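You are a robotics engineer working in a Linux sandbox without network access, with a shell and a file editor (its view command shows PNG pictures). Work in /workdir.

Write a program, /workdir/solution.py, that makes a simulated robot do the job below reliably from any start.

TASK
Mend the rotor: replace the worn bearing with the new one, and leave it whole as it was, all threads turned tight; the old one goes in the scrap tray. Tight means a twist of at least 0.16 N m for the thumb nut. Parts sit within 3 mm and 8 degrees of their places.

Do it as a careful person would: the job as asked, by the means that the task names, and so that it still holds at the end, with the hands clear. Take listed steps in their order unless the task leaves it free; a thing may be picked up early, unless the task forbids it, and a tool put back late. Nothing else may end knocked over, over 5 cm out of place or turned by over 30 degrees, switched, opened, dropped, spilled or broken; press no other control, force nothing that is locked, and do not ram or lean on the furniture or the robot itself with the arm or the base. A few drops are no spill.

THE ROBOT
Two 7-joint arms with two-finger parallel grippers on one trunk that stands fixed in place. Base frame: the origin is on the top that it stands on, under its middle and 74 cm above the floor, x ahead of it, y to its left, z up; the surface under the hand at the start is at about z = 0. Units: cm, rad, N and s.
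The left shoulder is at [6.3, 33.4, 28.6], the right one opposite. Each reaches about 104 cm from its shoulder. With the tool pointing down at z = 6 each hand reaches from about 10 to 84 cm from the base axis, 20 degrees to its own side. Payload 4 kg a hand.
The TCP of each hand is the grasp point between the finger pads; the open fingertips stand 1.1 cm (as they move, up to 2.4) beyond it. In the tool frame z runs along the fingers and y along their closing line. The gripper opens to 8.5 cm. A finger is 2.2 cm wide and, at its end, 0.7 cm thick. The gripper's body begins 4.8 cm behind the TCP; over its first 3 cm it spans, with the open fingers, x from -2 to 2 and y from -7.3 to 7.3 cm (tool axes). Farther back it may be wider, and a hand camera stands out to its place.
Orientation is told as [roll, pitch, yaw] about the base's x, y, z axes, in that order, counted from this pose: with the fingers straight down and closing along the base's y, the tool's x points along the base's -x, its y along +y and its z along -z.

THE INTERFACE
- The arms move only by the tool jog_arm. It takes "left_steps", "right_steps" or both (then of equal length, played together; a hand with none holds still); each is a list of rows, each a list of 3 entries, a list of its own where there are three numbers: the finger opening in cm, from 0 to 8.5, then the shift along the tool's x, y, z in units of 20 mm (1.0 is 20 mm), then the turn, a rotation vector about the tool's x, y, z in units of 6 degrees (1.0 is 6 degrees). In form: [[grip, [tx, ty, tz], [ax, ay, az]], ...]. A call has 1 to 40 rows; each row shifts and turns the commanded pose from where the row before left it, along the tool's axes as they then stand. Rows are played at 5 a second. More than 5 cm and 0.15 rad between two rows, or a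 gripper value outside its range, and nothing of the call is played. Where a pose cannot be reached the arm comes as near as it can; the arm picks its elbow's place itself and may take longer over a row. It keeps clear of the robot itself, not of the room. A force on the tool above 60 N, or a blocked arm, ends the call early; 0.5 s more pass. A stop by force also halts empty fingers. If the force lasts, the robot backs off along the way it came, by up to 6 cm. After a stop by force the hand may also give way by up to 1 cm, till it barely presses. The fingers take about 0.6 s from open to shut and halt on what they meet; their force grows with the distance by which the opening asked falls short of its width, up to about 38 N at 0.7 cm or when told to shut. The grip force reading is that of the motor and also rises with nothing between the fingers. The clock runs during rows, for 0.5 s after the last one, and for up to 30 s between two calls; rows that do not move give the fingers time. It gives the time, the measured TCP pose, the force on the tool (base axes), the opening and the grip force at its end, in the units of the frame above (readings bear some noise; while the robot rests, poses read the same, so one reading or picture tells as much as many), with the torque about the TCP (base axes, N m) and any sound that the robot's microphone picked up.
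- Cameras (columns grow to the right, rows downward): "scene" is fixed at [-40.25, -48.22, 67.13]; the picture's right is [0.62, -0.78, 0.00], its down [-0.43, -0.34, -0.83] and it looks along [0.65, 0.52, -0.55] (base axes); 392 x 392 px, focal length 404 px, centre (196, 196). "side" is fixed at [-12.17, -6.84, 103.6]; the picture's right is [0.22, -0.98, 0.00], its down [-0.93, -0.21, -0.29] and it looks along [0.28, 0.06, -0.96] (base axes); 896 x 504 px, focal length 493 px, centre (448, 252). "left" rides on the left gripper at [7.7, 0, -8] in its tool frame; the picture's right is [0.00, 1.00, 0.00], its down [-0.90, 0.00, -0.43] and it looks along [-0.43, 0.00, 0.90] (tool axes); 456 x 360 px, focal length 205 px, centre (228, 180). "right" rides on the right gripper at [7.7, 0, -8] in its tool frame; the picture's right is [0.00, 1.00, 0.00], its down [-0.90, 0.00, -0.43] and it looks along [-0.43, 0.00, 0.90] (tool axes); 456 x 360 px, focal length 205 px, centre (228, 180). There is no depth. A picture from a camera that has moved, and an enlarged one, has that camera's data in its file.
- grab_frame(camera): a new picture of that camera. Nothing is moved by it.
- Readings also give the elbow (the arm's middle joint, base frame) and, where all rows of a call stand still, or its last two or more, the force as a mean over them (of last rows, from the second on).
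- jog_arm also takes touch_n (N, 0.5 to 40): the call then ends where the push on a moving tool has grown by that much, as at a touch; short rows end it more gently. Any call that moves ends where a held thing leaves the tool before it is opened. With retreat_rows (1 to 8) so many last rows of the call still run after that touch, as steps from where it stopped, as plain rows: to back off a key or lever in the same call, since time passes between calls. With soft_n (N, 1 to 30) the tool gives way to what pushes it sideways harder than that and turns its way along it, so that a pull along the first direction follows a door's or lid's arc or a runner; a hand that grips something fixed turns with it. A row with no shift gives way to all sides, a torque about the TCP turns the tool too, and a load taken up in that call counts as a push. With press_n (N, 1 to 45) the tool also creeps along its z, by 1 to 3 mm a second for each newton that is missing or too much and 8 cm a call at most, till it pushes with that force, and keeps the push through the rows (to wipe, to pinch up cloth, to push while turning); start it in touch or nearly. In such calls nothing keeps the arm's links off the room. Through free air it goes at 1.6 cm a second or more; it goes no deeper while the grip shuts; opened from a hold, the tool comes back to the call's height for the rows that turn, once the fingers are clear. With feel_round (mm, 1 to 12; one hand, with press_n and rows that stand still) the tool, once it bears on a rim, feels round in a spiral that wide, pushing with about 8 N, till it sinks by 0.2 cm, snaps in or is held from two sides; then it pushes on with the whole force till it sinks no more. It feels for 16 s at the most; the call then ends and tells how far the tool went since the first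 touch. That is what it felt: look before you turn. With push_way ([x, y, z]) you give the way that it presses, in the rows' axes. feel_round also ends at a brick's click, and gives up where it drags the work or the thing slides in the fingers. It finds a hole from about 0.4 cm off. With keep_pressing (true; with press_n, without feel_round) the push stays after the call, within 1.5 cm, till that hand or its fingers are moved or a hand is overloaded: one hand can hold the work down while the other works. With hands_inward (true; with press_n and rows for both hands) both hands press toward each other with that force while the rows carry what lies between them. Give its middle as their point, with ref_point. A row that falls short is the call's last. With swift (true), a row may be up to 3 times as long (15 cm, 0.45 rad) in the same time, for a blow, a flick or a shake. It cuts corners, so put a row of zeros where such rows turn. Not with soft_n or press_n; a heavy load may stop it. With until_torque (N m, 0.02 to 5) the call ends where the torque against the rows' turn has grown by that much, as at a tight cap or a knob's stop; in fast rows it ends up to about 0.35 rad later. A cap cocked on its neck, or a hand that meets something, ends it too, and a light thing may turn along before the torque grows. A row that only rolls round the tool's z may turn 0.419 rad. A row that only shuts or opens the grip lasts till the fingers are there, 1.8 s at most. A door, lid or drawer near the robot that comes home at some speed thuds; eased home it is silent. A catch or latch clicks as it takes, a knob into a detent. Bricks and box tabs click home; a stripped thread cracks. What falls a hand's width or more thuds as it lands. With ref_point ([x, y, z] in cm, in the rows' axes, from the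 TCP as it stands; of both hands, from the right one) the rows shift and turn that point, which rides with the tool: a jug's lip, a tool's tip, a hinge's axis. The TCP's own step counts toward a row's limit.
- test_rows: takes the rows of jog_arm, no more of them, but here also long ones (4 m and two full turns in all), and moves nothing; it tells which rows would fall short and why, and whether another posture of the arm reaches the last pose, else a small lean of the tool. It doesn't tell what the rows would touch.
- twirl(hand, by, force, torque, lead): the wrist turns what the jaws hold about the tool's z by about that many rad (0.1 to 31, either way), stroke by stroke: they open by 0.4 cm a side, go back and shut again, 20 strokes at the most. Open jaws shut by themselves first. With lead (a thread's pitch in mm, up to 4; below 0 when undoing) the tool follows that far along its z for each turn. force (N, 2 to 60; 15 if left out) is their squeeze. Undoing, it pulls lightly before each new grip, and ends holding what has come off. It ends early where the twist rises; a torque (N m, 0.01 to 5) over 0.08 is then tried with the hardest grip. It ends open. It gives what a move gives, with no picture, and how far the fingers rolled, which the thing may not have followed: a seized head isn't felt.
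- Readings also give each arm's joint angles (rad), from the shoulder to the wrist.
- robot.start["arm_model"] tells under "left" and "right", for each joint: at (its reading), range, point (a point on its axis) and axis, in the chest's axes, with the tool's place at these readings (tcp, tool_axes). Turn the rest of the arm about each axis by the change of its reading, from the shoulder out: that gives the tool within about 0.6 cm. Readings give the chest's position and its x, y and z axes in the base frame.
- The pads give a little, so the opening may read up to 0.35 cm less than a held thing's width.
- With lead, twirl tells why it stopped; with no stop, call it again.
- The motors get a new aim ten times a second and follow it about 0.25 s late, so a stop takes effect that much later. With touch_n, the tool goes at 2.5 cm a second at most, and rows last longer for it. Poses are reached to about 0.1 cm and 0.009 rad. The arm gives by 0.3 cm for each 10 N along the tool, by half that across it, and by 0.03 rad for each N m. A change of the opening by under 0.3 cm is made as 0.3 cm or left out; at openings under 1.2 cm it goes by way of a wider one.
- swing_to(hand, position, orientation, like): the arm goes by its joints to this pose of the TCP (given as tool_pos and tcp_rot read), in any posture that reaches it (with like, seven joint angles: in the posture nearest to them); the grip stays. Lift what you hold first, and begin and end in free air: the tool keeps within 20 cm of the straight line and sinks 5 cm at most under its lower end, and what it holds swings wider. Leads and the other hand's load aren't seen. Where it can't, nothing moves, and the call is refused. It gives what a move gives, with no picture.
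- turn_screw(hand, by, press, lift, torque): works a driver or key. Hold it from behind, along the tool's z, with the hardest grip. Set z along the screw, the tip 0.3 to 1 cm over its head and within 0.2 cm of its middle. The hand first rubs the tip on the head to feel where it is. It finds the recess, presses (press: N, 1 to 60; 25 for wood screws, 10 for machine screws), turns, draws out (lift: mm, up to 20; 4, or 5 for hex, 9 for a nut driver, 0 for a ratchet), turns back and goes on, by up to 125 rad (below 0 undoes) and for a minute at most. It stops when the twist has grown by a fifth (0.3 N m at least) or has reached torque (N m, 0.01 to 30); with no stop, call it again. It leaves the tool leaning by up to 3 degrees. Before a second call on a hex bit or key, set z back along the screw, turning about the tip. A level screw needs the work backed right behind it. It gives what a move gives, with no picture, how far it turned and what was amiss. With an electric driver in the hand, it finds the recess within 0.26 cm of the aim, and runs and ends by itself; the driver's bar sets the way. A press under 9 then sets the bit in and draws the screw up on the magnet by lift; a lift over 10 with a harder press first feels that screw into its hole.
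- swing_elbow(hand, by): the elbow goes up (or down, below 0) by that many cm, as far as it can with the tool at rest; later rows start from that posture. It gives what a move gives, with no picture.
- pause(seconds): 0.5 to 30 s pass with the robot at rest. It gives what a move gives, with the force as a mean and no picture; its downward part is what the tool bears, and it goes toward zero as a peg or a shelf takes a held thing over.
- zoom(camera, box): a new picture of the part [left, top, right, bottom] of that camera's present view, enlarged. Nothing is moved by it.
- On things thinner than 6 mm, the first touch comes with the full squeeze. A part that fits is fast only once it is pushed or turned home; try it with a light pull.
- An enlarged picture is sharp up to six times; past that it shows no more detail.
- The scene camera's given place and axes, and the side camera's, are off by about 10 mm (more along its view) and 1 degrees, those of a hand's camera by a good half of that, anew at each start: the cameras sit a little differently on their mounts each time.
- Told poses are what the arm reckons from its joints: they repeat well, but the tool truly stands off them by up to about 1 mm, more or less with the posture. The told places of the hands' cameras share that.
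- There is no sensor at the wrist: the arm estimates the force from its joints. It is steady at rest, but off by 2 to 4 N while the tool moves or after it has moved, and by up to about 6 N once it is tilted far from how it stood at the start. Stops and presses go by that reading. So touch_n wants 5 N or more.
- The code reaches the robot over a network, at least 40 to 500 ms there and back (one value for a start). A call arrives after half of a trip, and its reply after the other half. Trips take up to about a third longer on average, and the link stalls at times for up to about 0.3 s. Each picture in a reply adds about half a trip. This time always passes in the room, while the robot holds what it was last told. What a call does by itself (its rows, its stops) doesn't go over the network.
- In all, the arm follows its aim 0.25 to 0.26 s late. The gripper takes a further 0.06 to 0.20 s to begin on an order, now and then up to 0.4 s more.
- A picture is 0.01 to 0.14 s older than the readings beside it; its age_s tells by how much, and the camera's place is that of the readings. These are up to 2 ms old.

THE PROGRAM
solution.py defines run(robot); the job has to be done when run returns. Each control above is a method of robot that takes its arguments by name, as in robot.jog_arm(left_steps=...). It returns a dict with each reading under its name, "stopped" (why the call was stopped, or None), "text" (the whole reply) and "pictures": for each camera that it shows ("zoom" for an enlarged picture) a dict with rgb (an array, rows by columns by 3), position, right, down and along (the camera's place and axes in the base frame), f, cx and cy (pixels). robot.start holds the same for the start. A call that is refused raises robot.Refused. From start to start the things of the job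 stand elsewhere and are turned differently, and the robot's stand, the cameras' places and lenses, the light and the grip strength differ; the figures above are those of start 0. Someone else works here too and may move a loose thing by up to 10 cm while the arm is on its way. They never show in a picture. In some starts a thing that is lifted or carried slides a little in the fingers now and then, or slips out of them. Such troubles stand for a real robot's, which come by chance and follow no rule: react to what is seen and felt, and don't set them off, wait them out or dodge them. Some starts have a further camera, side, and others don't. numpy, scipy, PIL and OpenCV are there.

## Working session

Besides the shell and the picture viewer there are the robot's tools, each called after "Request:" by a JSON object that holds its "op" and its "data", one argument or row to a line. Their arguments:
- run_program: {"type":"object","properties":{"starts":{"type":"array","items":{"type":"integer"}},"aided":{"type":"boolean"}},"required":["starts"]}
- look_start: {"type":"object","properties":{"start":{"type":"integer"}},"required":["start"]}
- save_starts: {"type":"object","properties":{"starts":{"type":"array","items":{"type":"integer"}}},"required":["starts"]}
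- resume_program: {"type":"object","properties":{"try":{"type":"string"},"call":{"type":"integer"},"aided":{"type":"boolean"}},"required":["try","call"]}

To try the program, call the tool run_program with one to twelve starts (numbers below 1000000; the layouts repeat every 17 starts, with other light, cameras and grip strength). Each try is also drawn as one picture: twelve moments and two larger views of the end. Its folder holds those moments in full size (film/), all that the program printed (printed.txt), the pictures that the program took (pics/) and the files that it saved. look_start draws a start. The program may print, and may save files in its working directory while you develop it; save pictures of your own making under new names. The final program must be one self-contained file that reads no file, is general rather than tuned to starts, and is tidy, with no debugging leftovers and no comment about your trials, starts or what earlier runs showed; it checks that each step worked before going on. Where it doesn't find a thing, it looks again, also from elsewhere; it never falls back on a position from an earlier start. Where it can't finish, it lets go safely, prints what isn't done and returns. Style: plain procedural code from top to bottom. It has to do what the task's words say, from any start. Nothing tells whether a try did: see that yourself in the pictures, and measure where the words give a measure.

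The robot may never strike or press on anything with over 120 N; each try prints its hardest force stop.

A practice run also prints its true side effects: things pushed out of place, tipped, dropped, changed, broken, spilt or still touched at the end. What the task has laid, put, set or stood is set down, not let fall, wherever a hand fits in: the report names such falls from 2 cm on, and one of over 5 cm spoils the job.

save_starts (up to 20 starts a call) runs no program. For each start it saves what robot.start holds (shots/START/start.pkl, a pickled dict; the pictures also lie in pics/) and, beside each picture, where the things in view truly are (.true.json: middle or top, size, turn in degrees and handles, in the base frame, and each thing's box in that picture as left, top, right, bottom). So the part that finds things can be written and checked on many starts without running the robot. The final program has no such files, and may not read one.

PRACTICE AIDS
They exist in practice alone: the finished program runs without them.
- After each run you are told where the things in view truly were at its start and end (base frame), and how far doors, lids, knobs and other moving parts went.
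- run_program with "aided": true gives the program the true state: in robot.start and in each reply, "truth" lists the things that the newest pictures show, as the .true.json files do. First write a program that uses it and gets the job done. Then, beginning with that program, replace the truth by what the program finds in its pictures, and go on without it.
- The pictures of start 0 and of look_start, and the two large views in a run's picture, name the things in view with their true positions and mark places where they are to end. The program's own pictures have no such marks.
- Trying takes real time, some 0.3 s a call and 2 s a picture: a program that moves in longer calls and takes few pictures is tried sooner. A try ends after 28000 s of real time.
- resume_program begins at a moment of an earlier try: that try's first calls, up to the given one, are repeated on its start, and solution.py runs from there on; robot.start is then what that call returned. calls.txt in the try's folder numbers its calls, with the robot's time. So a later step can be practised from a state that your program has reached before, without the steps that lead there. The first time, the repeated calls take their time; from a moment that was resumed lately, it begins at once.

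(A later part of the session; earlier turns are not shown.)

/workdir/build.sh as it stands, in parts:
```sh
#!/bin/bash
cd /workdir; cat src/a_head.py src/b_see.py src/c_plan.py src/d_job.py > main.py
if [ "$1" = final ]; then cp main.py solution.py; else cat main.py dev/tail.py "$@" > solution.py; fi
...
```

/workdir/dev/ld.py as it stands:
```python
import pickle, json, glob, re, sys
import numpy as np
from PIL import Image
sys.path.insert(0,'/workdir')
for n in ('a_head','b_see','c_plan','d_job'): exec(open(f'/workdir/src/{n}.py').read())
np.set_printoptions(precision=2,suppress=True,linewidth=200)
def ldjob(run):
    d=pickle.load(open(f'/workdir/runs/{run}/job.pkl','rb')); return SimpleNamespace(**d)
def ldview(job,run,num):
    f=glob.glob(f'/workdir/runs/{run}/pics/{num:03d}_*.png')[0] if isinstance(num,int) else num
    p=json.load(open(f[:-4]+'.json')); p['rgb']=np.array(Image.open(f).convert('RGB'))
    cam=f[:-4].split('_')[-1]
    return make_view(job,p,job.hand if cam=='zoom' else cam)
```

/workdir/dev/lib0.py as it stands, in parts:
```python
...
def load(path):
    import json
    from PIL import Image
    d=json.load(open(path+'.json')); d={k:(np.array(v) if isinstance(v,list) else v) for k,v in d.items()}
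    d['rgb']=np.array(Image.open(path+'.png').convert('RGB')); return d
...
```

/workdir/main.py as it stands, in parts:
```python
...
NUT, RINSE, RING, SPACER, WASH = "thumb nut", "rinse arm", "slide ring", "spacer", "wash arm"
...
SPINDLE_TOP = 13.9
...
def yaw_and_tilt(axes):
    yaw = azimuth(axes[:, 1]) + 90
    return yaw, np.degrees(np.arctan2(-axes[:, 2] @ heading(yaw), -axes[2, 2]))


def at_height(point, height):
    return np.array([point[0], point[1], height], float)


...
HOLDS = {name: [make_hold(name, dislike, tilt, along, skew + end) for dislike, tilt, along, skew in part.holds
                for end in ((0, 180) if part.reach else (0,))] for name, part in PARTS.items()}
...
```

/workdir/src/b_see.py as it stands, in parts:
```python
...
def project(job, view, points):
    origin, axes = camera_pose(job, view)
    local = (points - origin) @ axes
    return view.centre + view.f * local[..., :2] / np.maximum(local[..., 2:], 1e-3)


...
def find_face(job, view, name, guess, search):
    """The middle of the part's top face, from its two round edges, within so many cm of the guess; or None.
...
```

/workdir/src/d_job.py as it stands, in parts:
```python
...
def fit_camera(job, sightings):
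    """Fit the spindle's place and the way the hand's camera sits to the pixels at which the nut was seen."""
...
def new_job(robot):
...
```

View /tmp/a.png

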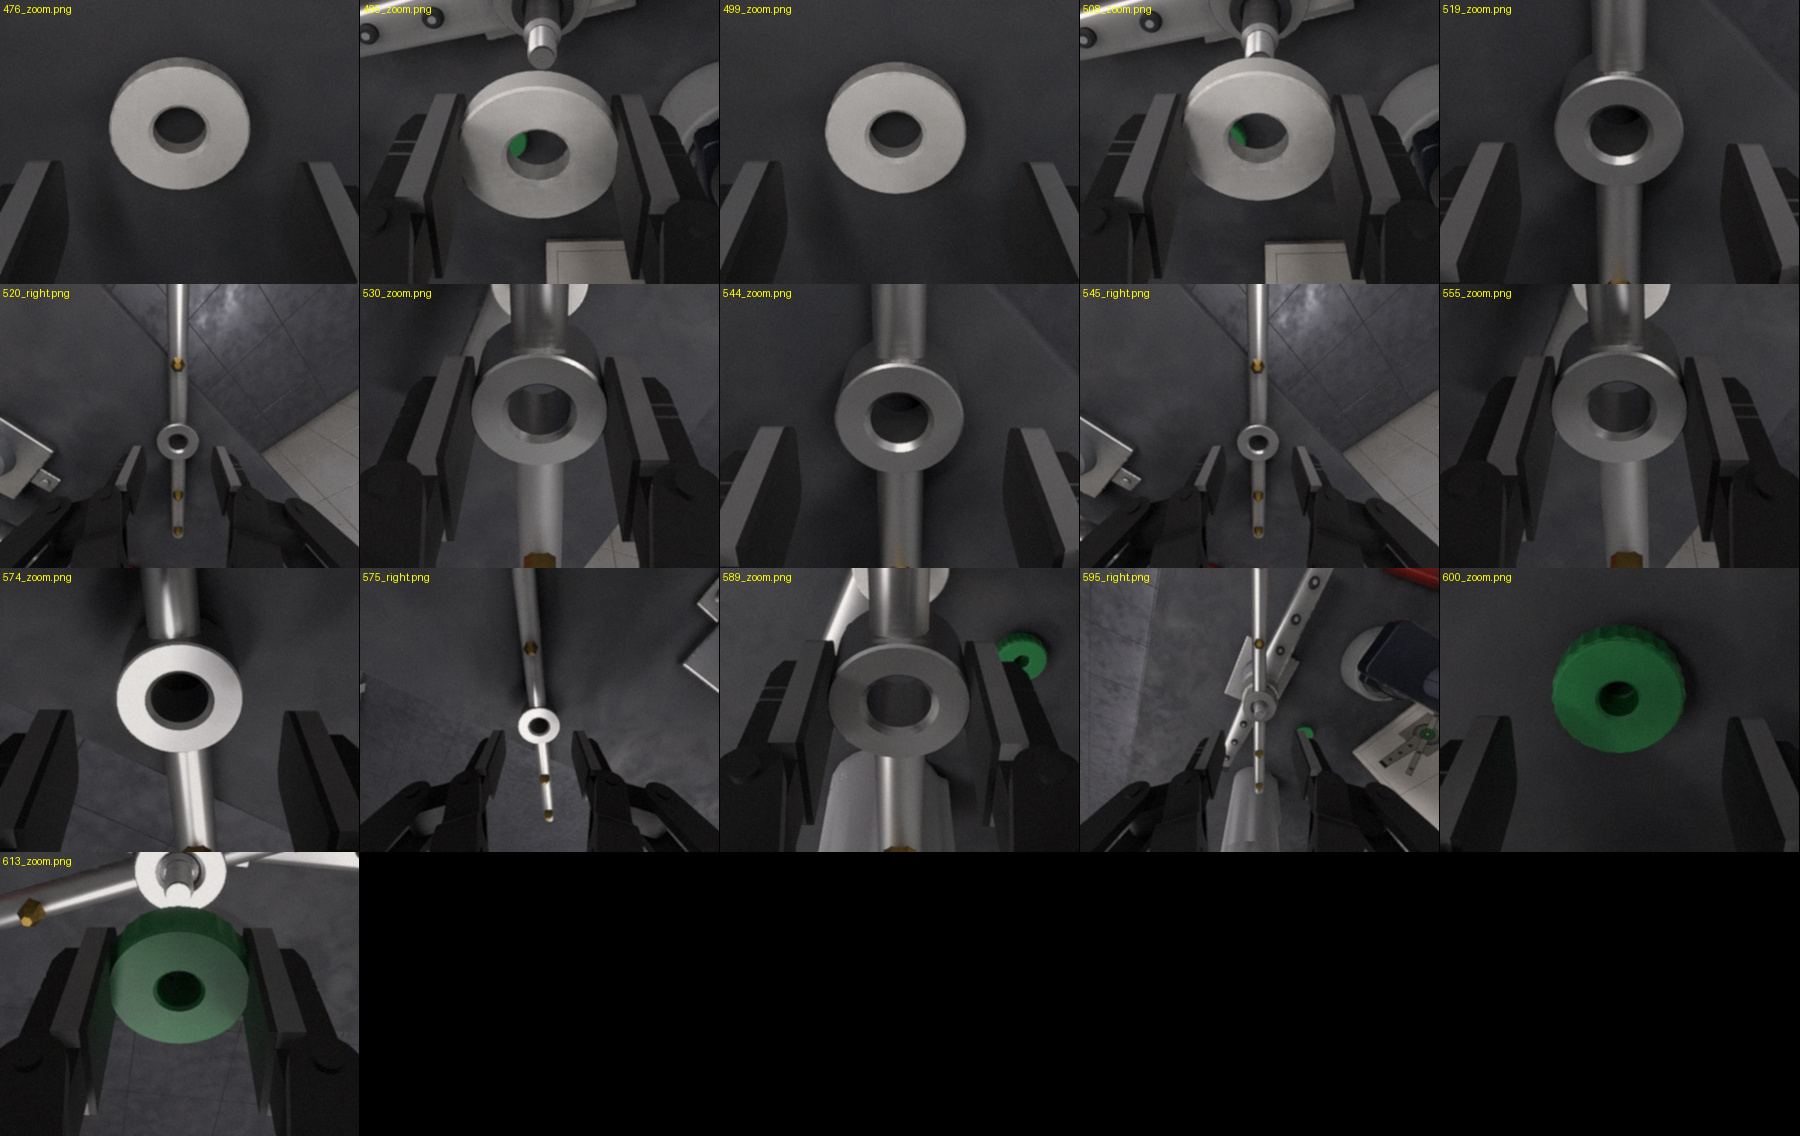

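```bash
cd /workdir; cat > /tmp/r159.py <<'E'
exec(open('/workdir/dev/ld.py').read())
run=sys.argv[1]; files=sorted(glob.glob(f'/workdir/runs/{run}/pics/*.png'))
st=pickle.load(open(f"/workdir/shots/{int(run.split('start')[1])%17}/start.pkl",'rb'))
job=new_job(SimpleNamespace(start=st)); job.white={}; job.hand=sys.argv[2]; job.spindle=np.array([float(sys.argv[3]),float(sys.argv[4]),0])
ldview(job,run,[f for f in files if f.endswith(job.hand+'.png')][0])
s=[]
for f in [f for f in files if 'zoom' in f][:9]:
    v=ldview(job,run,f); face=find_face(job,v,NUT,at_height(job.spindle,SPINDLE_TOP),1.5 if len(s)<3 else 1.0)
    if face is not None: s.append((v,project(job,v,face))); fit_camera(job,s)
print(job.spindle,job.mount_fault,len(s))
lens=job.lenses[job.hand]
for num,name,k in eval(sys.argv[5]):
    v=ldview(job,run,num); axes=v.axes@lens.axes.T; pos=v.origin-axes@lens.origin
    hold=HOLDS[name][k]; e=pos+axes@hold.offset; face=find_face(job,v,name,e,1.0)
    print(num,name,'tool',pos,np.array(yaw_and_tilt(axes)),'expected',e,'off (tool axes)',None if face is None else (axes.T@(face-e), round(np.linalg.norm(face-e),2)))
E
python3 /tmp/r159.py 029_start159 right 15.2 10 "[(422,NEW,1),(444,WASH,0),(464,SPACER,0),(485,RING,0),(508,RING,0),(530,RINSE,0),(555,RINSE,0),(589,RINSE,0),(613,NUT,0)]"; grep -hE "centre_over_spindle" -B1 runs/02[458]_*/log.txt | grep -E "False" | cut -c1-160 | head -20;  grep -hE "centre_over_spindle" runs/02[458]_*/log.txt | wc -l
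```

```text
[15.21  9.97  0.  ] {'right': array([ 0.08,  0.31,  1.12, -0.  , -0.  ,  0.  ])} 9
422 new bearing tool [15.78  9.82 19.64] [164.77 -29.69] expected [15.2   9.97 18.24] off (tool axes) (array([-0.02, -0.02, -0.01]), np.float64(0.03))
444 wash arm tool [15.26  6.14 19.55] [89.32 -0.01] expected [15.3   9.94 19.37] off (tool axes) (array([ 0.04, -0.04,  0.  ]), np.float64(0.05))
464 spacer tool [15.15  9.99 19.55] [90.39  0.11] expected [15.15  9.99 18.57] off (tool axes) (array([-0.04, -0.03,  0.  ]), np.float64(0.05))
485 slide ring tool [15.14 10.08 19.57] [-14.85   0.16] expected [15.14 10.08 17.99] off (tool axes) (array([-0.62, -0.04,  0.  ]), np.float64(0.62))
508 slide ring tool [15.27  9.96 19.46] [-14.86   0.17] expected [15.27  9.96 17.88] off (tool axes) (array([-0.08, -0.02,  0.  ]), np.float64(0.09))
530 rinse arm tool [15.22 10.06 19.53] [114.92   0.05] expected [15.22 10.06 18.76] off (tool axes) (array([-0.19, -0.03,  0.62]), np.float64(0.65))
555 rinse arm tool [15.18 10.02 19.44] [114.88   0.22] expected [15.18 10.02 18.67] off (tool axes) (array([-0.12, -0.02,  0.64]), np.float64(0.65))
589 rinse arm tool [15.23  9.87 19.49] [-64.93   0.37] expected [15.23  9.87 18.71] off (tool axes) (array([ 0.1 , -0.02, -0.  ]), np.float64(0.1))
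613 thumb nut tool [15.26 10.06 19.53] [187.72   0.12] expected [15.27 10.06 18.61] off (tool axes) (array([ 0.06, -0.02, -0.  ]), np.float64(0.06))
 564.9 #481      centre_over_spindle(194.33) -> False p=[ 9.75  4.86 19.47] F=[-1.1 -0.3  0.1] M=[ 0.18 -0.26  0.17] w=3.35 g=28.9 
 600.7 #387      centre_over_spindle(<(24,)>) -> False p=[ 9.96 -5.01 19.52] F=[ 1.2  0.4 -0.5] M=[-0.02  0.14 -0.09] w=3.84 g=35.8 
 627.9 #409      centre_over_spindle(<(24,)>) -> False p=[ 9.87 -5.   19.43] F=[-0.8  0.   0.7] M=[-0.09 -0.23 -0.13] w=3.84 g=34.5 
 447.5 #323      centre_over_spindle(<(24,)>) -> False p=[ 3.52 -8.35 19.56] F=[ 0.7 -0.7 -2. ] M=[-0.02  0.34  0.27] w=4.21 g=43.8 
 562.0 #399      centre_over_spindle(<(24,)>) -> False p=[ 3.55 -8.34 19.58] F=[ 0.1  0.7 -0.5] M=[-0.1  -0.09  0.03] w=4.2 g=37.5 
 559.4 #421      centre_over_spindle(<(24,)>) -> False p=[ 3.6  -8.18 19.52] F=[-1.8  0.  -2.8] M=[-0.09 -0.14  0.27] w=4.2 g=29.6 
 451.4 #340      centre_over_spindle(<(24,)>) -> False p=[ 3.65 -8.23 19.51] F=[ 0.4 -1.8 -0.9] M=[0.09 0.17 0.13] w=4.21 g=31.9 
 717.0 #409      centre_over_spindle(26.49) -> False p=[ 30.86 -30.64  19.5 ] F=[-0.1  1.5 -0.6] M=[-0.22 -0.16 -0.05] w=3.39 g=38.9 
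221
```

```bash
cd /workdir && ls -la && cmp solution.py main.py && echo same && wc -l solution.py && python3 -m py_compile solution.py && echo compiles && grep -n "open(\|np.load\|pickle\|imwrite\|truth\|\.save(" solution.py; ls -d */ ; ls tries 2>/dev/null | tail -15
```

```text
total 188
drwxr-xr-x   8 agent agent  4096 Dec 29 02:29 .
drwxr-xr-x  22 root  root   4096 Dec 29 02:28 ..
-rwxr-xr-x   1 agent agent   313 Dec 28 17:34 build.sh
drwxr-xr-x  15 agent agent  4096 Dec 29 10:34 dev
-rw-r--r--   1 agent agent 72102 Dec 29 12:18 main.py
-rw-r--r--   1 agent agent   832 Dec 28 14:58 mont.py
drwxr-xr-x   2 agent agent  4096 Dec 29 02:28 pics
drwxr-xr-x 195 agent agent  4096 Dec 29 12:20 runs
drwxr-xr-x  52 agent agent  4096 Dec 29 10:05 shots
-rw-r--r--   1 agent agent 72102 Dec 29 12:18 solution.py
drwxr-xr-x   2 agent agent  4096 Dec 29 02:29 src
drwxr-xr-x   3 agent agent  4096 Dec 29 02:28 start0
-rw-r--r--   1 agent agent   763 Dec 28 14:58 summ.py
same
1516 solution.py
compiles
__pycache__/
dev/
pics/
runs/
shots/
src/
start0/
```

```bash
cd /workdir && sed -n 1,330p solution.py
```

```text
"""Mend the spray rotor: take it apart, swap the worn bearing for the new one and build it up again.

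One hand does the work while the other arm stands tall out of the way. Lengths are in cm, angles in degrees.
A part's place is the middle of its top face. The hand's yaw is the direction in which its camera stands out,
and its tilt is how far it leans that way.
"""
from contextlib import suppress
from itertools import product
from types import SimpleNamespace

import cv2
import numpy as np
from scipy import ndimage, optimize, signal, spatial
from scipy.spatial.transform import Rotation

NUT, RINSE, RING, SPACER, WASH = "thumb nut", "rinse arm", "slide ring", "spacer", "wash arm"
WORN, NEW, TRAY, ROTOR = "worn bearing", "new bearing", "scrap tray", "rotor"
STACK = [NUT, RINSE, RING, SPACER, WASH]

# Ways to hold a part: (dislike, tilt of the hand, how far the hub is from the pads toward the camera,
# yaw of the hand against a spray arm).
ROUND_HOLDS = [(0, 0, 0, 0), (2, -30, 0, 0), (3, -40, 0, 0)]
RINSE_HOLDS = [(0, 0, 0, 0), (1.5, 0, 0, 22), (1.5, 0, 0, -22), (2, -30, 0, 0), (3, -30, 0, 22), (3, -30, 0, -22),
               (4, -40, 0, 22), (4, -40, 0, -22), (5, -30, 3.5, 0), (6, -40, 3.5, 0)]
WASH_HOLDS = [(0, 0, 3.8, 0), (2, 0, -3.8, 0), (1, -18, 3.6, 0), (3, 15, -3.6, 0), (3, -30, 0, 0), (4, -40, 0, 0),
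              (5, -25, 3.4, 0), (7, -40, 3.6, 0), (9, 0, 4.8, 0)]

# top: height of the top face on the spindle; rims: radii of the two edges on that face; bite: how far below it
# the fingertips go; reach and girth: half the length and width of a spray arm.
PARTS = {
    name: SimpleNamespace(top=top, height=height, radius=radius, rims=np.array(rims), bite=bite, reach=reach,
                          girth=girth, colour=colour, holds=holds)
    for name, top, height, radius, rims, bite, reach, girth, colour, holds in [
        (NUT, 13.9, 1.7, 1.7, (1.67, 0.6), 1.4, 0, 0, "green", ROUND_HOLDS),
        (RINSE, 12.1, 2.0, 1.7, (1.67, 0.92), 1.55, 13.5, 0.7, None, RINSE_HOLDS),
        (RING, 10.1, 0.8, 2.0, (1.97, 0.89), 0.68, 0, 0, None, ROUND_HOLDS),
        (SPACER, 9.3, 2.0, 1.35, (1.31, 0.9), 1.4, 0, 0, None, ROUND_HOLDS),
        (WASH, 7.3, 2.6, 2.4, (2.35, 0.92), 2.15, 15.8, 1.65, None, WASH_HOLDS),
        (WORN, 4.7, 1.2, 2.1, (2.08, 0.9), 1.08, 0, 0, "brown", ROUND_HOLDS),
        (NEW, 4.7, 1.2, 2.1, (2.08, 0.9), 1.08, 0, 0, "blue", ROUND_HOLDS)]}
SPINDLE_TOP = 13.9
ROTOR_SHAPE = [(4.5, 0.5), (3, 3.5), (0.8, SPINDLE_TOP)]  # radius and height of foot, housing and spindle
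PITCH = 0.15
TRAY_HALF, TRAY_FLOOR, TRAY_RIM = np.array([6.0, 4.5]), 0.4, 2.6
HUES = {"green": (110, 170), "blue": (200, 245), "red": (-18, 14), "brown": (14, 48)}

TRAVEL_HEIGHT = 19.5  # of the TCP: whatever it carries clears the spindle
FINGER_GAP = 1.3  # how much wider than a part the fingers open
UPPER_ARM, FOREARM, HAND_LENGTH, SHOULDER_HEIGHT = 42.1, 31.4, 30.95, 28.6
MAST_FOOT, MAST_HEAD = np.array([0.0, 0.0, 10.0]), np.array([-19.0, 0.0, 84.0])
MAST_BAR = np.array([[-9.3, 0, 9.5], [4.3, 0, 9.5]])
MAP_HALF, MAP_STEP = 60, 0.5
ALL_YAWS = np.arange(0.0, 360, 15)
UNFIT = 50  # the cost from which a pose is out of the question
DETOUR = 12  # the cost of laying a part down to take it another way
UP = np.array([0.0, 0.0, 1.0])


class Stuck(Exception):
    """The job cannot go on."""


class OutOfReach(Stuck):
    """A part can't be seen or can't be got at."""


class Slipped(Exception):
    """The held part has left the fingers."""


# ---------------------------------------------------------------- geometry

def heading(yaw):
    """The level unit vector(s) of that yaw."""
    angle = np.radians(yaw)
    return np.stack([np.cos(angle), np.sin(angle), np.zeros_like(angle)], -1)


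def azimuth(vector):
    return np.degrees(np.arctan2(vector[..., 1], vector[..., 0]))


def wrapped(angle, period=360):
    return (angle + period / 2) % period - period / 2


def attitude(yaw, tilt=0):
    """The tool's axes, as the columns of a matrix, for one or many yaws and tilts."""
    yaw, tilt = np.broadcast_arrays(yaw, np.radians(tilt))
    ahead, cos, sin = heading(yaw), np.cos(tilt)[..., None], np.sin(tilt)[..., None]
    return np.stack([ahead * cos - UP * sin, heading(yaw - 90), -ahead * sin - UP * cos], -1)


def yaw_and_tilt(axes):
    yaw = azimuth(axes[:, 1]) + 90
    return yaw, np.degrees(np.arctan2(-axes[:, 2] @ heading(yaw), -axes[2, 2]))


def at_height(point, height):
    return np.array([point[0], point[1], height], float)


def fingertip(opening):
    """How far the fingertips stand beyond the TCP."""
    return 5.715 * np.sqrt(1 - (opening / 11.43 - 0.103) ** 2) - 3.285


def make_hold(name, dislike, tilt, along, skew):
    """A way to hold a part, with the part's place in the tool frame."""
    part = PARTS[name]
    width = 2 * (part.girth if along else part.radius)
    axes, sine = attitude(0, tilt), np.sin(np.radians(tilt))
    tcp = np.array([-sine, 0, 1.1 * abs(sine) - part.bite]) - fingertip(width) * axes[:, 2]
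    return SimpleNamespace(name=name, dislike=dislike, tilt=tilt, along=along, skew=skew, width=width,
                           offset=axes.T @ (np.array([along, 0, 0]) - tcp))


HOLDS = {name: [make_hold(name, dislike, tilt, along, skew + end) for dislike, tilt, along, skew in part.holds
                for end in ((0, 180) if part.reach else (0,))] for name, part in PARTS.items()}


def hold_pose(hold, face, yaw):
    """The pose(s) of the tool that put the held part's top face there."""
    axes = attitude(yaw, hold.tilt)
    return face - axes @ hold.offset, axes


def supposing(job, **changes):
    """The job as it would stand with these changes."""
    return SimpleNamespace(**{**vars(job), **changes})


# ---------------------------------------------------------------- pictures

def make_view(job, picture, camera):
    """A picture in neutral colours, with its camera's pose as it is told."""
    rgb = picture["rgb"].astype(np.float32)
    if camera not in job.white:
        lit = rgb[(rgb.min(-1) > 25) & (rgb.max(-1) < 245)]
        job.white[camera] = np.median(lit.mean(1, keepdims=True) / lit, 0).astype(np.float32)
    return SimpleNamespace(rgb=rgb * job.white[camera], camera=camera, origin=np.array(picture["position"], float),
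                           axes=np.column_stack([picture["right"], picture["down"], picture["along"]]),
                           f=picture["f"], centre=np.array([picture["cx"], picture["cy"]], float))


def camera_pose(job, view):
    """The camera's pose, set right by what is known of how it sits on its mount."""
    fault = job.mount_fault.get(view.camera, np.zeros(6))
    return view.origin + view.axes @ fault[:3], view.axes @ Rotation.from_rotvec(fault[3:]).as_matrix()


def project(job, view, points):
    origin, axes = camera_pose(job, view)
    local = (points - origin) @ axes
    return view.centre + view.f * local[..., :2] / np.maximum(local[..., 2:], 1e-3)


def back_project(job, view, pixels, height):
    origin, axes = camera_pose(job, view)
    rays = (pixels - view.centre) / view.f @ axes[:, :2].T + axes[:, 2]
    return origin + rays * (height - origin[2]) / np.minimum(rays[..., 2:], -1e-3)


def sample(job, view, image, points):
    """The image's values at a two-dimensional array of points; zero out of view."""
    pixels = np.clip(project(job, view, points) - 0.5, -9, 9999).astype(np.float32)
    return cv2.remap(image, pixels[..., 0], pixels[..., 1], cv2.INTER_LINEAR)


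def level_grid(middle, half, step):
    ticks = np.arange(-round(half / step), round(half / step) + 1) * step
    x, y = np.meshgrid(ticks, ticks)
    return middle + np.stack([x, y, 0 * x], -1)


def grab(job, camera=None):
    camera = camera or job.hand
    return make_view(job, job.robot.grab_frame(camera=camera)["pictures"][camera], camera)


def close_up(job, point, half):
    """An enlarged picture of the hand's camera that spans so many cm to each side of the point."""
    lens = job.lenses[job.hand]
    local = (job.axes.T @ (point - job.pos) - lens.origin) @ lens.axes
    middle = lens.centre + lens.f * local[:2] / local[2]
    span = lens.f * (half + 0.8) * np.linalg.norm(local) / local[2] ** 2
    box = np.r_[np.maximum(middle - span, 0), np.minimum(middle + span, 2 * lens.centre)]
    if min(box[2:] - box[:2]) < 20:
        return grab(job)
    return make_view(job, job.robot.zoom(camera=job.hand, box=[int(v) for v in box])["pictures"]["zoom"], job.hand)


def coloured(rgb, colour, glare=False):
    """Where a picture has that colour; with glare, also where a reflection has made it pale."""
    hue, saturation, value = np.moveaxis(cv2.cvtColor(rgb / 255, cv2.COLOR_RGB2HSV), -1, 0)
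    low, high = HUES[colour]
    pale = (0.5 if colour in ("red", "blue") else 0.25) * (0.4 if glare else 1)
    return ((hue - low) % 360 < high - low) & (saturation > pale) & (value * saturation > 0.06)


def colour_spots(job, view, name):
    """(doubt, place) of the patches that have the thing's colour and size and aren't printed on paper."""
    part = PARTS.get(name, SimpleNamespace(colour="red", radius=5.5, height=TRAY_RIM))
    top = part.top if name == NUT else part.height
    depth = 1.0 if name == NUT else part.height
    mask = coloured(view.rgb, part.colour)
    grey = view.rgb.mean(-1)
    patches, _ = ndimage.label(ndimage.binary_dilation(mask, iterations=2))
    spots = []
    for index in np.nonzero(np.bincount(patches[mask], minlength=1) >= 12)[0]:
        patch = mask & (patches == index)
        middle = np.argwhere(patch).mean(0)[::-1] + 0.5
        place = at_height(back_project(job, view, middle, top - depth / 2), top)
        if np.hypot(*place[:2]) > 75:
            continue
        rim = place + part.radius * heading(np.arange(0, 360, 20))
        outline = project(job, view, np.vstack([rim, rim - depth * UP])).astype(np.float32)
        size = patch.sum() / (0.9 * cv2.contourArea(cv2.convexHull(outline)))
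        away = ndimage.distance_transform_edt(~patch) / np.ptp(outline[:, 0])
        around = grey[(away > 0.2) & (away < (0.4 if name == TRAY else 1.2))]
        paper = np.mean(around > 1.25 * view.rgb[patch].max(1).mean())
        if 0.25 < size < 1.6 and paper < 0.7:
            spots.append((abs(np.log(size)) + 1.5 * paper, place))
    return sorted(spots, key=lambda spot: spot[0])


def slopes(image):
    """Gradients of the three colours' logarithms, as complex numbers."""
    logs = np.log(image + 15)
    return sum(unit * ndimage.gaussian_filter(logs, (1.2, 1.2, 0), order=order)
               for unit, order in ((1, (0, 1, 0)), (1j, (1, 0, 0))))


def fit_rims(slope, rims, middle, scale):
    """Refine the middle and the scale of circles with these radii (pixels) to the steepest slopes near them."""
    rays = heading(np.arange(0, 360, 5))[:, :2]
    for window in (5, 3):
        shifts, terms, misses = np.linspace(-window, window, 31), [], []
        for rim in rims:
            probes = (middle + rays[:, None] * (scale * rim + shifts)[:, None]).astype(np.float32)
            across = sum(cv2.remap(np.float32(values), probes[..., 0], probes[..., 1], cv2.INTER_LINEAR)
                         * rays[:, axis, None, None] for axis, values in enumerate((slope.real, slope.imag)))
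            strength = np.linalg.norm(across, axis=-1)
            peak = strength.argmax(1)
            seen = (peak > 0) & (peak < 30) & (strength.max(1) > 0.012)
            terms.append(np.column_stack([rays, np.full(len(rays), rim)])[seen])
            misses.append(shifts[peak][seen])
        terms, misses = np.vstack(terms), np.concatenate(misses)
        change = optimize.least_squares(lambda x: terms @ x - misses, np.zeros(3), loss="cauchy", f_scale=0.7).x
        middle, scale = middle + change[:2], scale + change[2]
    return middle, scale


def find_face(job, view, name, guess, search):
    """The middle of the part's top face, from its two round edges, within so many cm of the guess; or None.

    It is taken to be as high as the guess, unless a close look shows it clearly larger or smaller than that.
    """
    part, close = PARTS[name], search < 2
    scales = np.arange(0.92, 1.19, 0.02) if close else [1.0]
    step = max(0.025, 0.5 * np.linalg.norm(guess - view.origin) / view.f)
    size = int(scales[-1] * part.rims[0] / step) + 6
    grid = level_grid(guess, search + size * step, step)
    image = sample(job, view, view.rgb, grid)
    slope = slopes(image)
    edges = (slope ** 2).sum(-1)
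    edges /= abs(edges) + 0.015 ** 2
    spokes = level_grid(np.zeros(3), size * step, step) @ [1, 1j, 0] + 1e-9
    face = (abs(spokes) > part.rims[1]) & (abs(spokes) < part.rims[0])
    tint = coloured(image, part.colour, close) if part.colour else ~np.any([coloured(image, c) for c in HUES], 0)
    if name == SPACER and not close:
        tint &= image.sum(-1) < 1.25 * np.median(view.rgb.sum(-1))
    likely = signal.fftconvolve(tint, face / face.sum(), "valid") > 0.6
    if not close:
        middles = grid[size:-size, size:-size]
        likely &= gaps(job, middles, [name, ROTOR, TRAY], from_above=True) > 0
        if not part.colour:
            likely &= map_value(job, job.big_room, middles) > 0
    scores = []
    for scale in scales:
        rings = [np.exp(-0.5 * ((abs(spokes) - scale * rim) / (1.6 * step)) ** 2) for rim in part.rims]
        fits = [signal.fftconvolve(edges, ring / ring.sum() * spokes.conj() / spokes, "valid").real for ring in rings]
        scores.append(np.sqrt(np.maximum(fits, 0).prod(0)) * likely - abs(scale - 1) / 2)
    if np.max(scores) < (0.28 if close else 0.4 if part.colour else 0.5):
        return None
    index, row, column = np.unravel_index(np.argmax(scores), np.shape(scores))
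    middle, scale = fit_rims(slope, part.rims / step, np.array([column, row]) + size, scales[index])
    face, origin = grid[0, 0] + step * np.append(middle, 0), camera_pose(job, view)[0]
    return origin + (face - origin) / scale if close and abs(scale - 1) > 0.07 else face


def arm_yaw(job, views, name, face, guess=0, span=90):
    """The yaw at which a spray arm with its hub there stands out best from what is beside it."""
    part = PARTS[name]
    yaws = guess + np.arange(-span - 4, span + 4.1, 0.5)
    stations = np.linspace(4, part.reach - 1.2, 18)
    girth = part.girth - (0.025 * (stations - 4) if name == WASH else 0 * stations)
    stations, girth = np.r_[stations, -stations], np.r_[girth, girth]
    axis = face - UP * part.height / 2 + heading(yaws)[:, None] * stations[:, None]
    across = heading(yaws + 90)[:, None]
    score = np.zeros(len(yaws))
    for view in views:
        logs = np.log(view.rgb.mean(-1) + 15)
        for side in (-1, 1):
            inner, outer = (sample(job, view, logs, axis + side * across * (girth + shift)[:, None])
                            for shift in (-0.4, 0.45))
            score += np.where((inner > 0) & (outer > 0), np.clip(inner - outer, -0.3, 0.3), 0).sum(1)
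        if name == RINSE:
            brass = cv2.GaussianBlur(np.float32(coloured(view.rgb, "brown")), (0, 0), 1)
            nozzles = face + heading(yaws)[:, None] * np.array([-11.5, -6.5, 6.5, 11.5])[:, None]
            score += 4 * sample(job, view, brass, nozzles).sum(1)
    return yaws[8:-8][ndimage.gaussian_filter1d(score, 2)[8:-8].argmax()]


def find_tray(job, view, guess):
    """The middle and yaw of the tray's rim, if it shows near the guess; or None."""
    grid = level_grid(at_height(guess, TRAY_RIM), 16 + TRAY_HALF[0], 0.2)
    mask = coloured(sample(job, view, view.rgb, grid), "red")
    spokes, best = level_grid(np.zeros(3), TRAY_HALF[0] + 3, 0.2), (0.6, None)
    for yaw in range(0, 180, 2):
        outside = (abs(spokes @ heading(yaw + np.array([0, 90])).T) - TRAY_HALF).max(-1)
        rim, around = (outside > -1) & (outside < 0), (outside > 0) & (outside < 1)
        fit = signal.fftconvolve(mask, rim / rim.sum() - around / around.sum(), "same")
        if fit.max() > best[0]:
            best = fit.max(), SimpleNamespace(face=grid.reshape(-1, 3)[fit.argmax()], yaw=yaw)
    return best[1]


def table_votes(job, view):
    """For each cell of the map: 1 if this view shows bare table there, -1 if something else, 0 if it is hidden."""
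```

```bash
cd /workdir && rm -rf __pycache__ && ls runs | grep '^029' && ls runs/029_start153 && tail -n 25 runs/029_start153/calls.txt | cut -c1-260 && for d in runs/029_*; do echo "== $d"; cat $d/printed.txt | tail -n 8; done
```

```text
029_start153
029_start154
029_start155
029_start156
029_start157
029_start159
029_start161
029_start162
029_start164
029_start165
029_start166
029_start169
calls.txt
film
film.png
pics
printed.txt
solution.py
446 737.0 s jog_arm
447 741.4 s jog_arm
448 743.2 s jog_arm
449 747.2 s jog_arm
450 748.3 s jog_arm
451 750.2 s jog_arm
452 751.8 s jog_arm
453 752.9 s jog_arm
454 754.7 s jog_arm
455 757.0 s jog_arm
456 759.1 s jog_arm
457 760.9 s jog_arm
458 762.4 s jog_arm
459 763.5 s jog_arm
460 764.9 s jog_arm
461 766.4 s jog_arm
462 767.7 s jog_arm
463 769.1 s jog_arm
464 769.4 s test_rows
465 770.7 s jog_arm
466 773.5 s swing_to
467 774.4 s jog_arm
468 775.6 s jog_arm
469 775.8 s grab_frame
470 776.2 s zoom
== runs/029_start153
The rotor is mended and the worn bearing lies in the scrap tray.
== runs/029_start154
The rotor is mended and the worn bearing lies in the scrap tray.
== runs/029_start155
The slide ring has slipped from the fingers.
The rotor is mended and the worn bearing lies in the scrap tray.
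== runs/029_start156
The rotor is mended and the worn bearing lies in the scrap tray.
== runs/029_start157
The rotor is mended and the worn bearing lies in the scrap tray.
== runs/029_start159
The wash arm has slipped from the fingers.
The rotor is mended and the worn bearing lies in the scrap tray.
== runs/029_start161
The rinse arm has slipped from the fingers.
The rinse arm has slipped from the fingers.
The rotor is mended and the worn bearing lies in the scrap tray.
== runs/029_start162
The rotor is mended and the worn bearing lies in the scrap tray.
== runs/029_start164
The rotor is mended and the worn bearing lies in the scrap tray.
== runs/029_start165
The rotor is mended and the worn bearing lies in the scrap tray.
== runs/029_start166
The rotor is mended and the worn bearing lies in the scrap tray.
== runs/029_start169
The rotor is mended and the worn bearing lies in the scrap tray.
```

```bash
cd /workdir && grep -n "^def " solution.py | tail -n 50; awk '/^def (tighten|screw|nip|twist)/{p=1} p{print} /^def run/{exit}' solution.py | head -n 260
```

```text
753:def approach(job, hold, face, yaws, skip, hover=None):
765:def look_down(job, point, height=24, yaws=ALL_YAWS, back=3):
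782:def stand_aside(job):
799:def use_hand(job, hand):
805:def swing_home(job, hand):
814:def best_spots(job, views, name):
820:def search_views(job, middle):
830:def find_rotor(job, views):
840:def hand_cost(job, hand):
852:def fit_camera(job, sightings):
867:def sight_nut(job, sightings, search):
876:def survey(job):
915:def recognise(job, view, name, guess, search, yaw):
925:def locate(job, name, guesses, yaw=0):
960:def yaws_for(hold, place):
964:def tray_place(job):
968:def hold_cost(job, hold, place, skip):
972:def choose_hold(job, name, place, skip):
984:def choose_strokes(job):
1016:def feel_table(job, point, limit):
1029:def rate_spots(job, name, holds):
1052:def can_bring(job, hold, spot):
1056:def choose_spot(job, *holds):
1093:def plan(job):
1114:def grip(job, hold):
1124:def let_go(job):
1136:def draw_off(job):
1151:def reach_for(job, hold, yaw):
1168:def pick(job, name):
1187:def take(job, name):
1202:def set_down(job, place, skip):
1213:def lay_aside(job):
1231:def scrap(job):
1247:def centre_over_spindle(job, yaws):
1260:def slide_on(job, face, slack):
1271:def mount(job):
1288:def find_again(job):
1301:def carry(job, name, deliver):
1315:def fitted(job):
1320:def carry_anyhow(job, name, deliver):
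1339:def turn_hand(job, face, start, end, **guards):
1351:def nut_is_free(job):
1362:def undo_nut(job):
1383:def start_nut(job):
1401:def tighten_nut(job):
1429:def check_rotor(job):
1445:def new_job(robot):
1465:def get_ready(job):
1486:def give_up(job):
1500:def run(robot):
def tighten_nut(job):
    """Run the nut down, then nip it up until it is felt to bear a firm twist.

    The torque reading shifts whenever the arm moves, so it takes several nips to be sure.
    """
    hold, (first, last) = job.holds[NUT], job.stroke
    face = at_height(job.spindle, job.places[NUT].face[2])
    yaw = (first + last) / 2 + wrapped(yaw_and_tilt(job.axes)[0] - (first + last) / 2)
    turns, nips, firmness = 0, 0, 0
    while turns < job.nut_turns + 2:
        if yaw < first + 8:
            yaw = turn_hand(job, face, yaw, last)
        if not grip(job, hold):
            raise Stuck("the nut can't be gripped")
        goal = yaw - 8 if nips else first
        guards = {} if nips else {"until_torque": float(np.clip(reading(job, "grasp_force") / 100, 0.22, 0.35))}
        reached = turn_hand(job, face, yaw, goal, still=2, **guards)
        face[2] = max(face[2], SPINDLE_TOP)
        turns, yaw, twist = turns + (yaw - reached) / 360, reached, reading(job, "moment")[2]
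        let_go(job)
        twist -= reading(job, "moment")[2]
        firmness = max(firmness + twist - 0.12, 0)
        if firmness > 0.8:
            return
        nips = 4 if twist > 0.18 or reached != goal else max(nips - 1, 0)
    raise Stuck("the nut isn't felt to be tight")


def check_rotor(job):
    """Look whether the nut is down where it was and both arms point as they did."""
    face = job.seats[NUT].face
    view = look_down(job, job.spindle, 24, back=-4)
    if view:
        seen = find_face(job, close_up(job, face, 3), NUT, face, 1.0)
        if seen is None or np.linalg.norm(seen - face) > 0.2:
            raise Stuck("the nut isn't seen down on its seat")
        for name in (RINSE, WASH):
            seat = job.seats[name]
            if abs(arm_yaw(job, [view], name, seat.face, seat.yaw, 20) - seat.yaw) > 7:
                raise Stuck(f"the {name} doesn't point as it did")


# ---------------------------------------------------------------- the job

def new_job(robot):
    start = robot.start
    job = SimpleNamespace(robot=robot, reply=start, hand="right", held=None, bumps=0, bases={}, senses={}, lenses={},
                          white={}, mount_fault={}, overviews=[], big_room=None, bare_room=None, table=[], indoors=[],
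                          edges=[], spindle=None, places={}, seats={}, spots={}, reserved={}, holds={}, stroke=None,
                          nut_turns=0.0)
    job.fixed_cameras = [camera for camera in ("scene", "side") if camera in start["pictures"]]
    for hand in ("left", "right"):
        use_hand(job, hand)
        model, lens = start["arm_model"][hand], make_view(job, start["pictures"][hand], hand)
        job.bases[hand] = at_height(np.add(model["point"][0], start["chest position"]), 0)
        job.senses[hand] = np.sign(model["axis"][0][2])
        lens.origin, lens.axes = job.axes.T @ (lens.origin - job.pos), job.axes.T @ lens.axes
        job.lenses[hand] = lens
        for point in (job.bases[hand], reading(job, "elbow"), job.pos):
            job.indoors += list(point + 5 * heading(ALL_YAWS[::3]))
    job.indoors += [MAST_HEAD] + [np.array(start["pictures"][camera]["position"]) for camera in job.fixed_cameras]
    return job


def get_ready(job):
    """Pick the better hand, stand the other one aside and plan the job. If there is no plan, they change places."""
    views = [make_view(job, picture, camera) for camera, picture in job.robot.start["pictures"].items()]
    find_rotor(job, views)
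    job.first_guesses = {name: best_spots(job, views, name) for name in (NEW, TRAY)}
    hands = sorted(job.bases, key=lambda hand: hand_cost(job, hand))
    for working, idle in (hands, hands[::-1]):
        use_hand(job, idle)
        stand_aside(job)
        use_hand(job, working)
        try:
            survey(job)
            return plan(job)
        except Stuck as trouble:
            print(f"With the {working} hand {trouble}.")
        job.spots, job.holds = {}, {}
        swing_home(job, working)
        swing_home(job, idle)
    raise Stuck("neither hand can do the job")


def give_up(job):
    """Lay down what is in the hand, if there is room for it, and draw the hand back."""
    job.bumps = min(job.bumps, 3)
    try:
        if job.held:
            lay_aside(job)
    except Slipped:
        job.held = None
    except Stuck:
        print(f"The {job.held.name} stays in the hand.")
    with suppress(Stuck, Slipped):
        rise(job)


def run(robot):
```

```bash
cd /workdir && cp -r src dev/src_029 && cp solution.py dev/solution_029.py && python3 - <<'EOF'
p='src/d_job.py'
s=open(p).read()
a="    turns, nips, firmness = 0, 0, 0\n"
b="    turns, nips, firmness, twists = 0, 0, 0, []\n"
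assert s.count(a)==1
s=s.replace(a,b)
a="""        if firmness > 0.8:
            return
"""
b="""        twists = twists + [twist] if firmness else []
        if firmness > 0.8:
            print(f"The nut is tight: it bears a twist of about {np.median(twists):.2f} N m.")
            return
"""
assert s.count(a)==1
s=s.replace(a,b)
open(p,'w').write(s)
EOF
./build.sh final; diff dev/solution_029.py solution.py; python3 -c "
import ast;ast.parse(open('solution.py').read());print('ok')"; tail -n 20 solution.py; ls runs | sed 's/.*start//' | sort -n | uniq | tr '\n' ' '; echo; ls shots | sort -n | tr '\n' ' '
```

```text
1518 main.py
1409c1409
<     turns, nips, firmness = 0, 0, 0
---
>     turns, nips, firmness, twists = 0, 0, 0, []
1422a1423
>         twists = twists + [twist] if firmness else []
1423a1425
>             print(f"The nut is tight: it bears a twist of about {np.median(twists):.2f} N m.")
ok
        rise(job)


def run(robot):
    job = new_job(robot)
    steps = [("find the things and plan", get_ready)]
    steps += [(f"take off the {name}", carry_anyhow, name, lay_aside) for name in STACK]
    steps += [(f"put the {WORN} in the {TRAY}", carry, WORN, scrap)]
    steps += [(f"fit the {name}", carry_anyhow, name, mount) for name in [NEW] + STACK[:0:-1]]
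    steps += [("start the thumb nut", carry_anyhow, NUT, start_nut), ("tighten the thumb nut", tighten_nut),
              ("check the rotor", check_rotor)]
    for index, (_, action, *details) in enumerate(steps):
        try:
            action(job, *details)
        except (Stuck, Slipped, robot.Refused) as trouble:
            print(f"Stopped: {str(trouble) or 'a part has slipped'}.")
            print("Not done:", "; ".join(step[0] for step in steps[index:]) + ".")
            give_up(job)
            return
    print("The rotor is mended and the worn bearing lies in the scrap tray.")
0 mock 1 2 3 4 5 6 7 8 9 10 11 12 13 14 15 16 20 22 24 28 51 52 54 55 56 59 63 64 65 66 71 72 73 74 75 76 77 78 79 80 81 84 88 94 95 96 97 98 99 100 101 102 103 104 105 106 107 108 109 110 111 114 115 118 122 131 132 136 139 141 142 143 145 146 148 149 150 151 152 153 154 155 156 157 159 161 162 164 165 166 169 
0 1 2 3 4 5 6 7 8 9 10 11 12 13 14 15 16 17 18 19 20 21 22 23 24 25 26 27 28 29 30 31 32 33 37 40 46 64 71 80 81 88 95 97 105 107 114 118 122 131 
```

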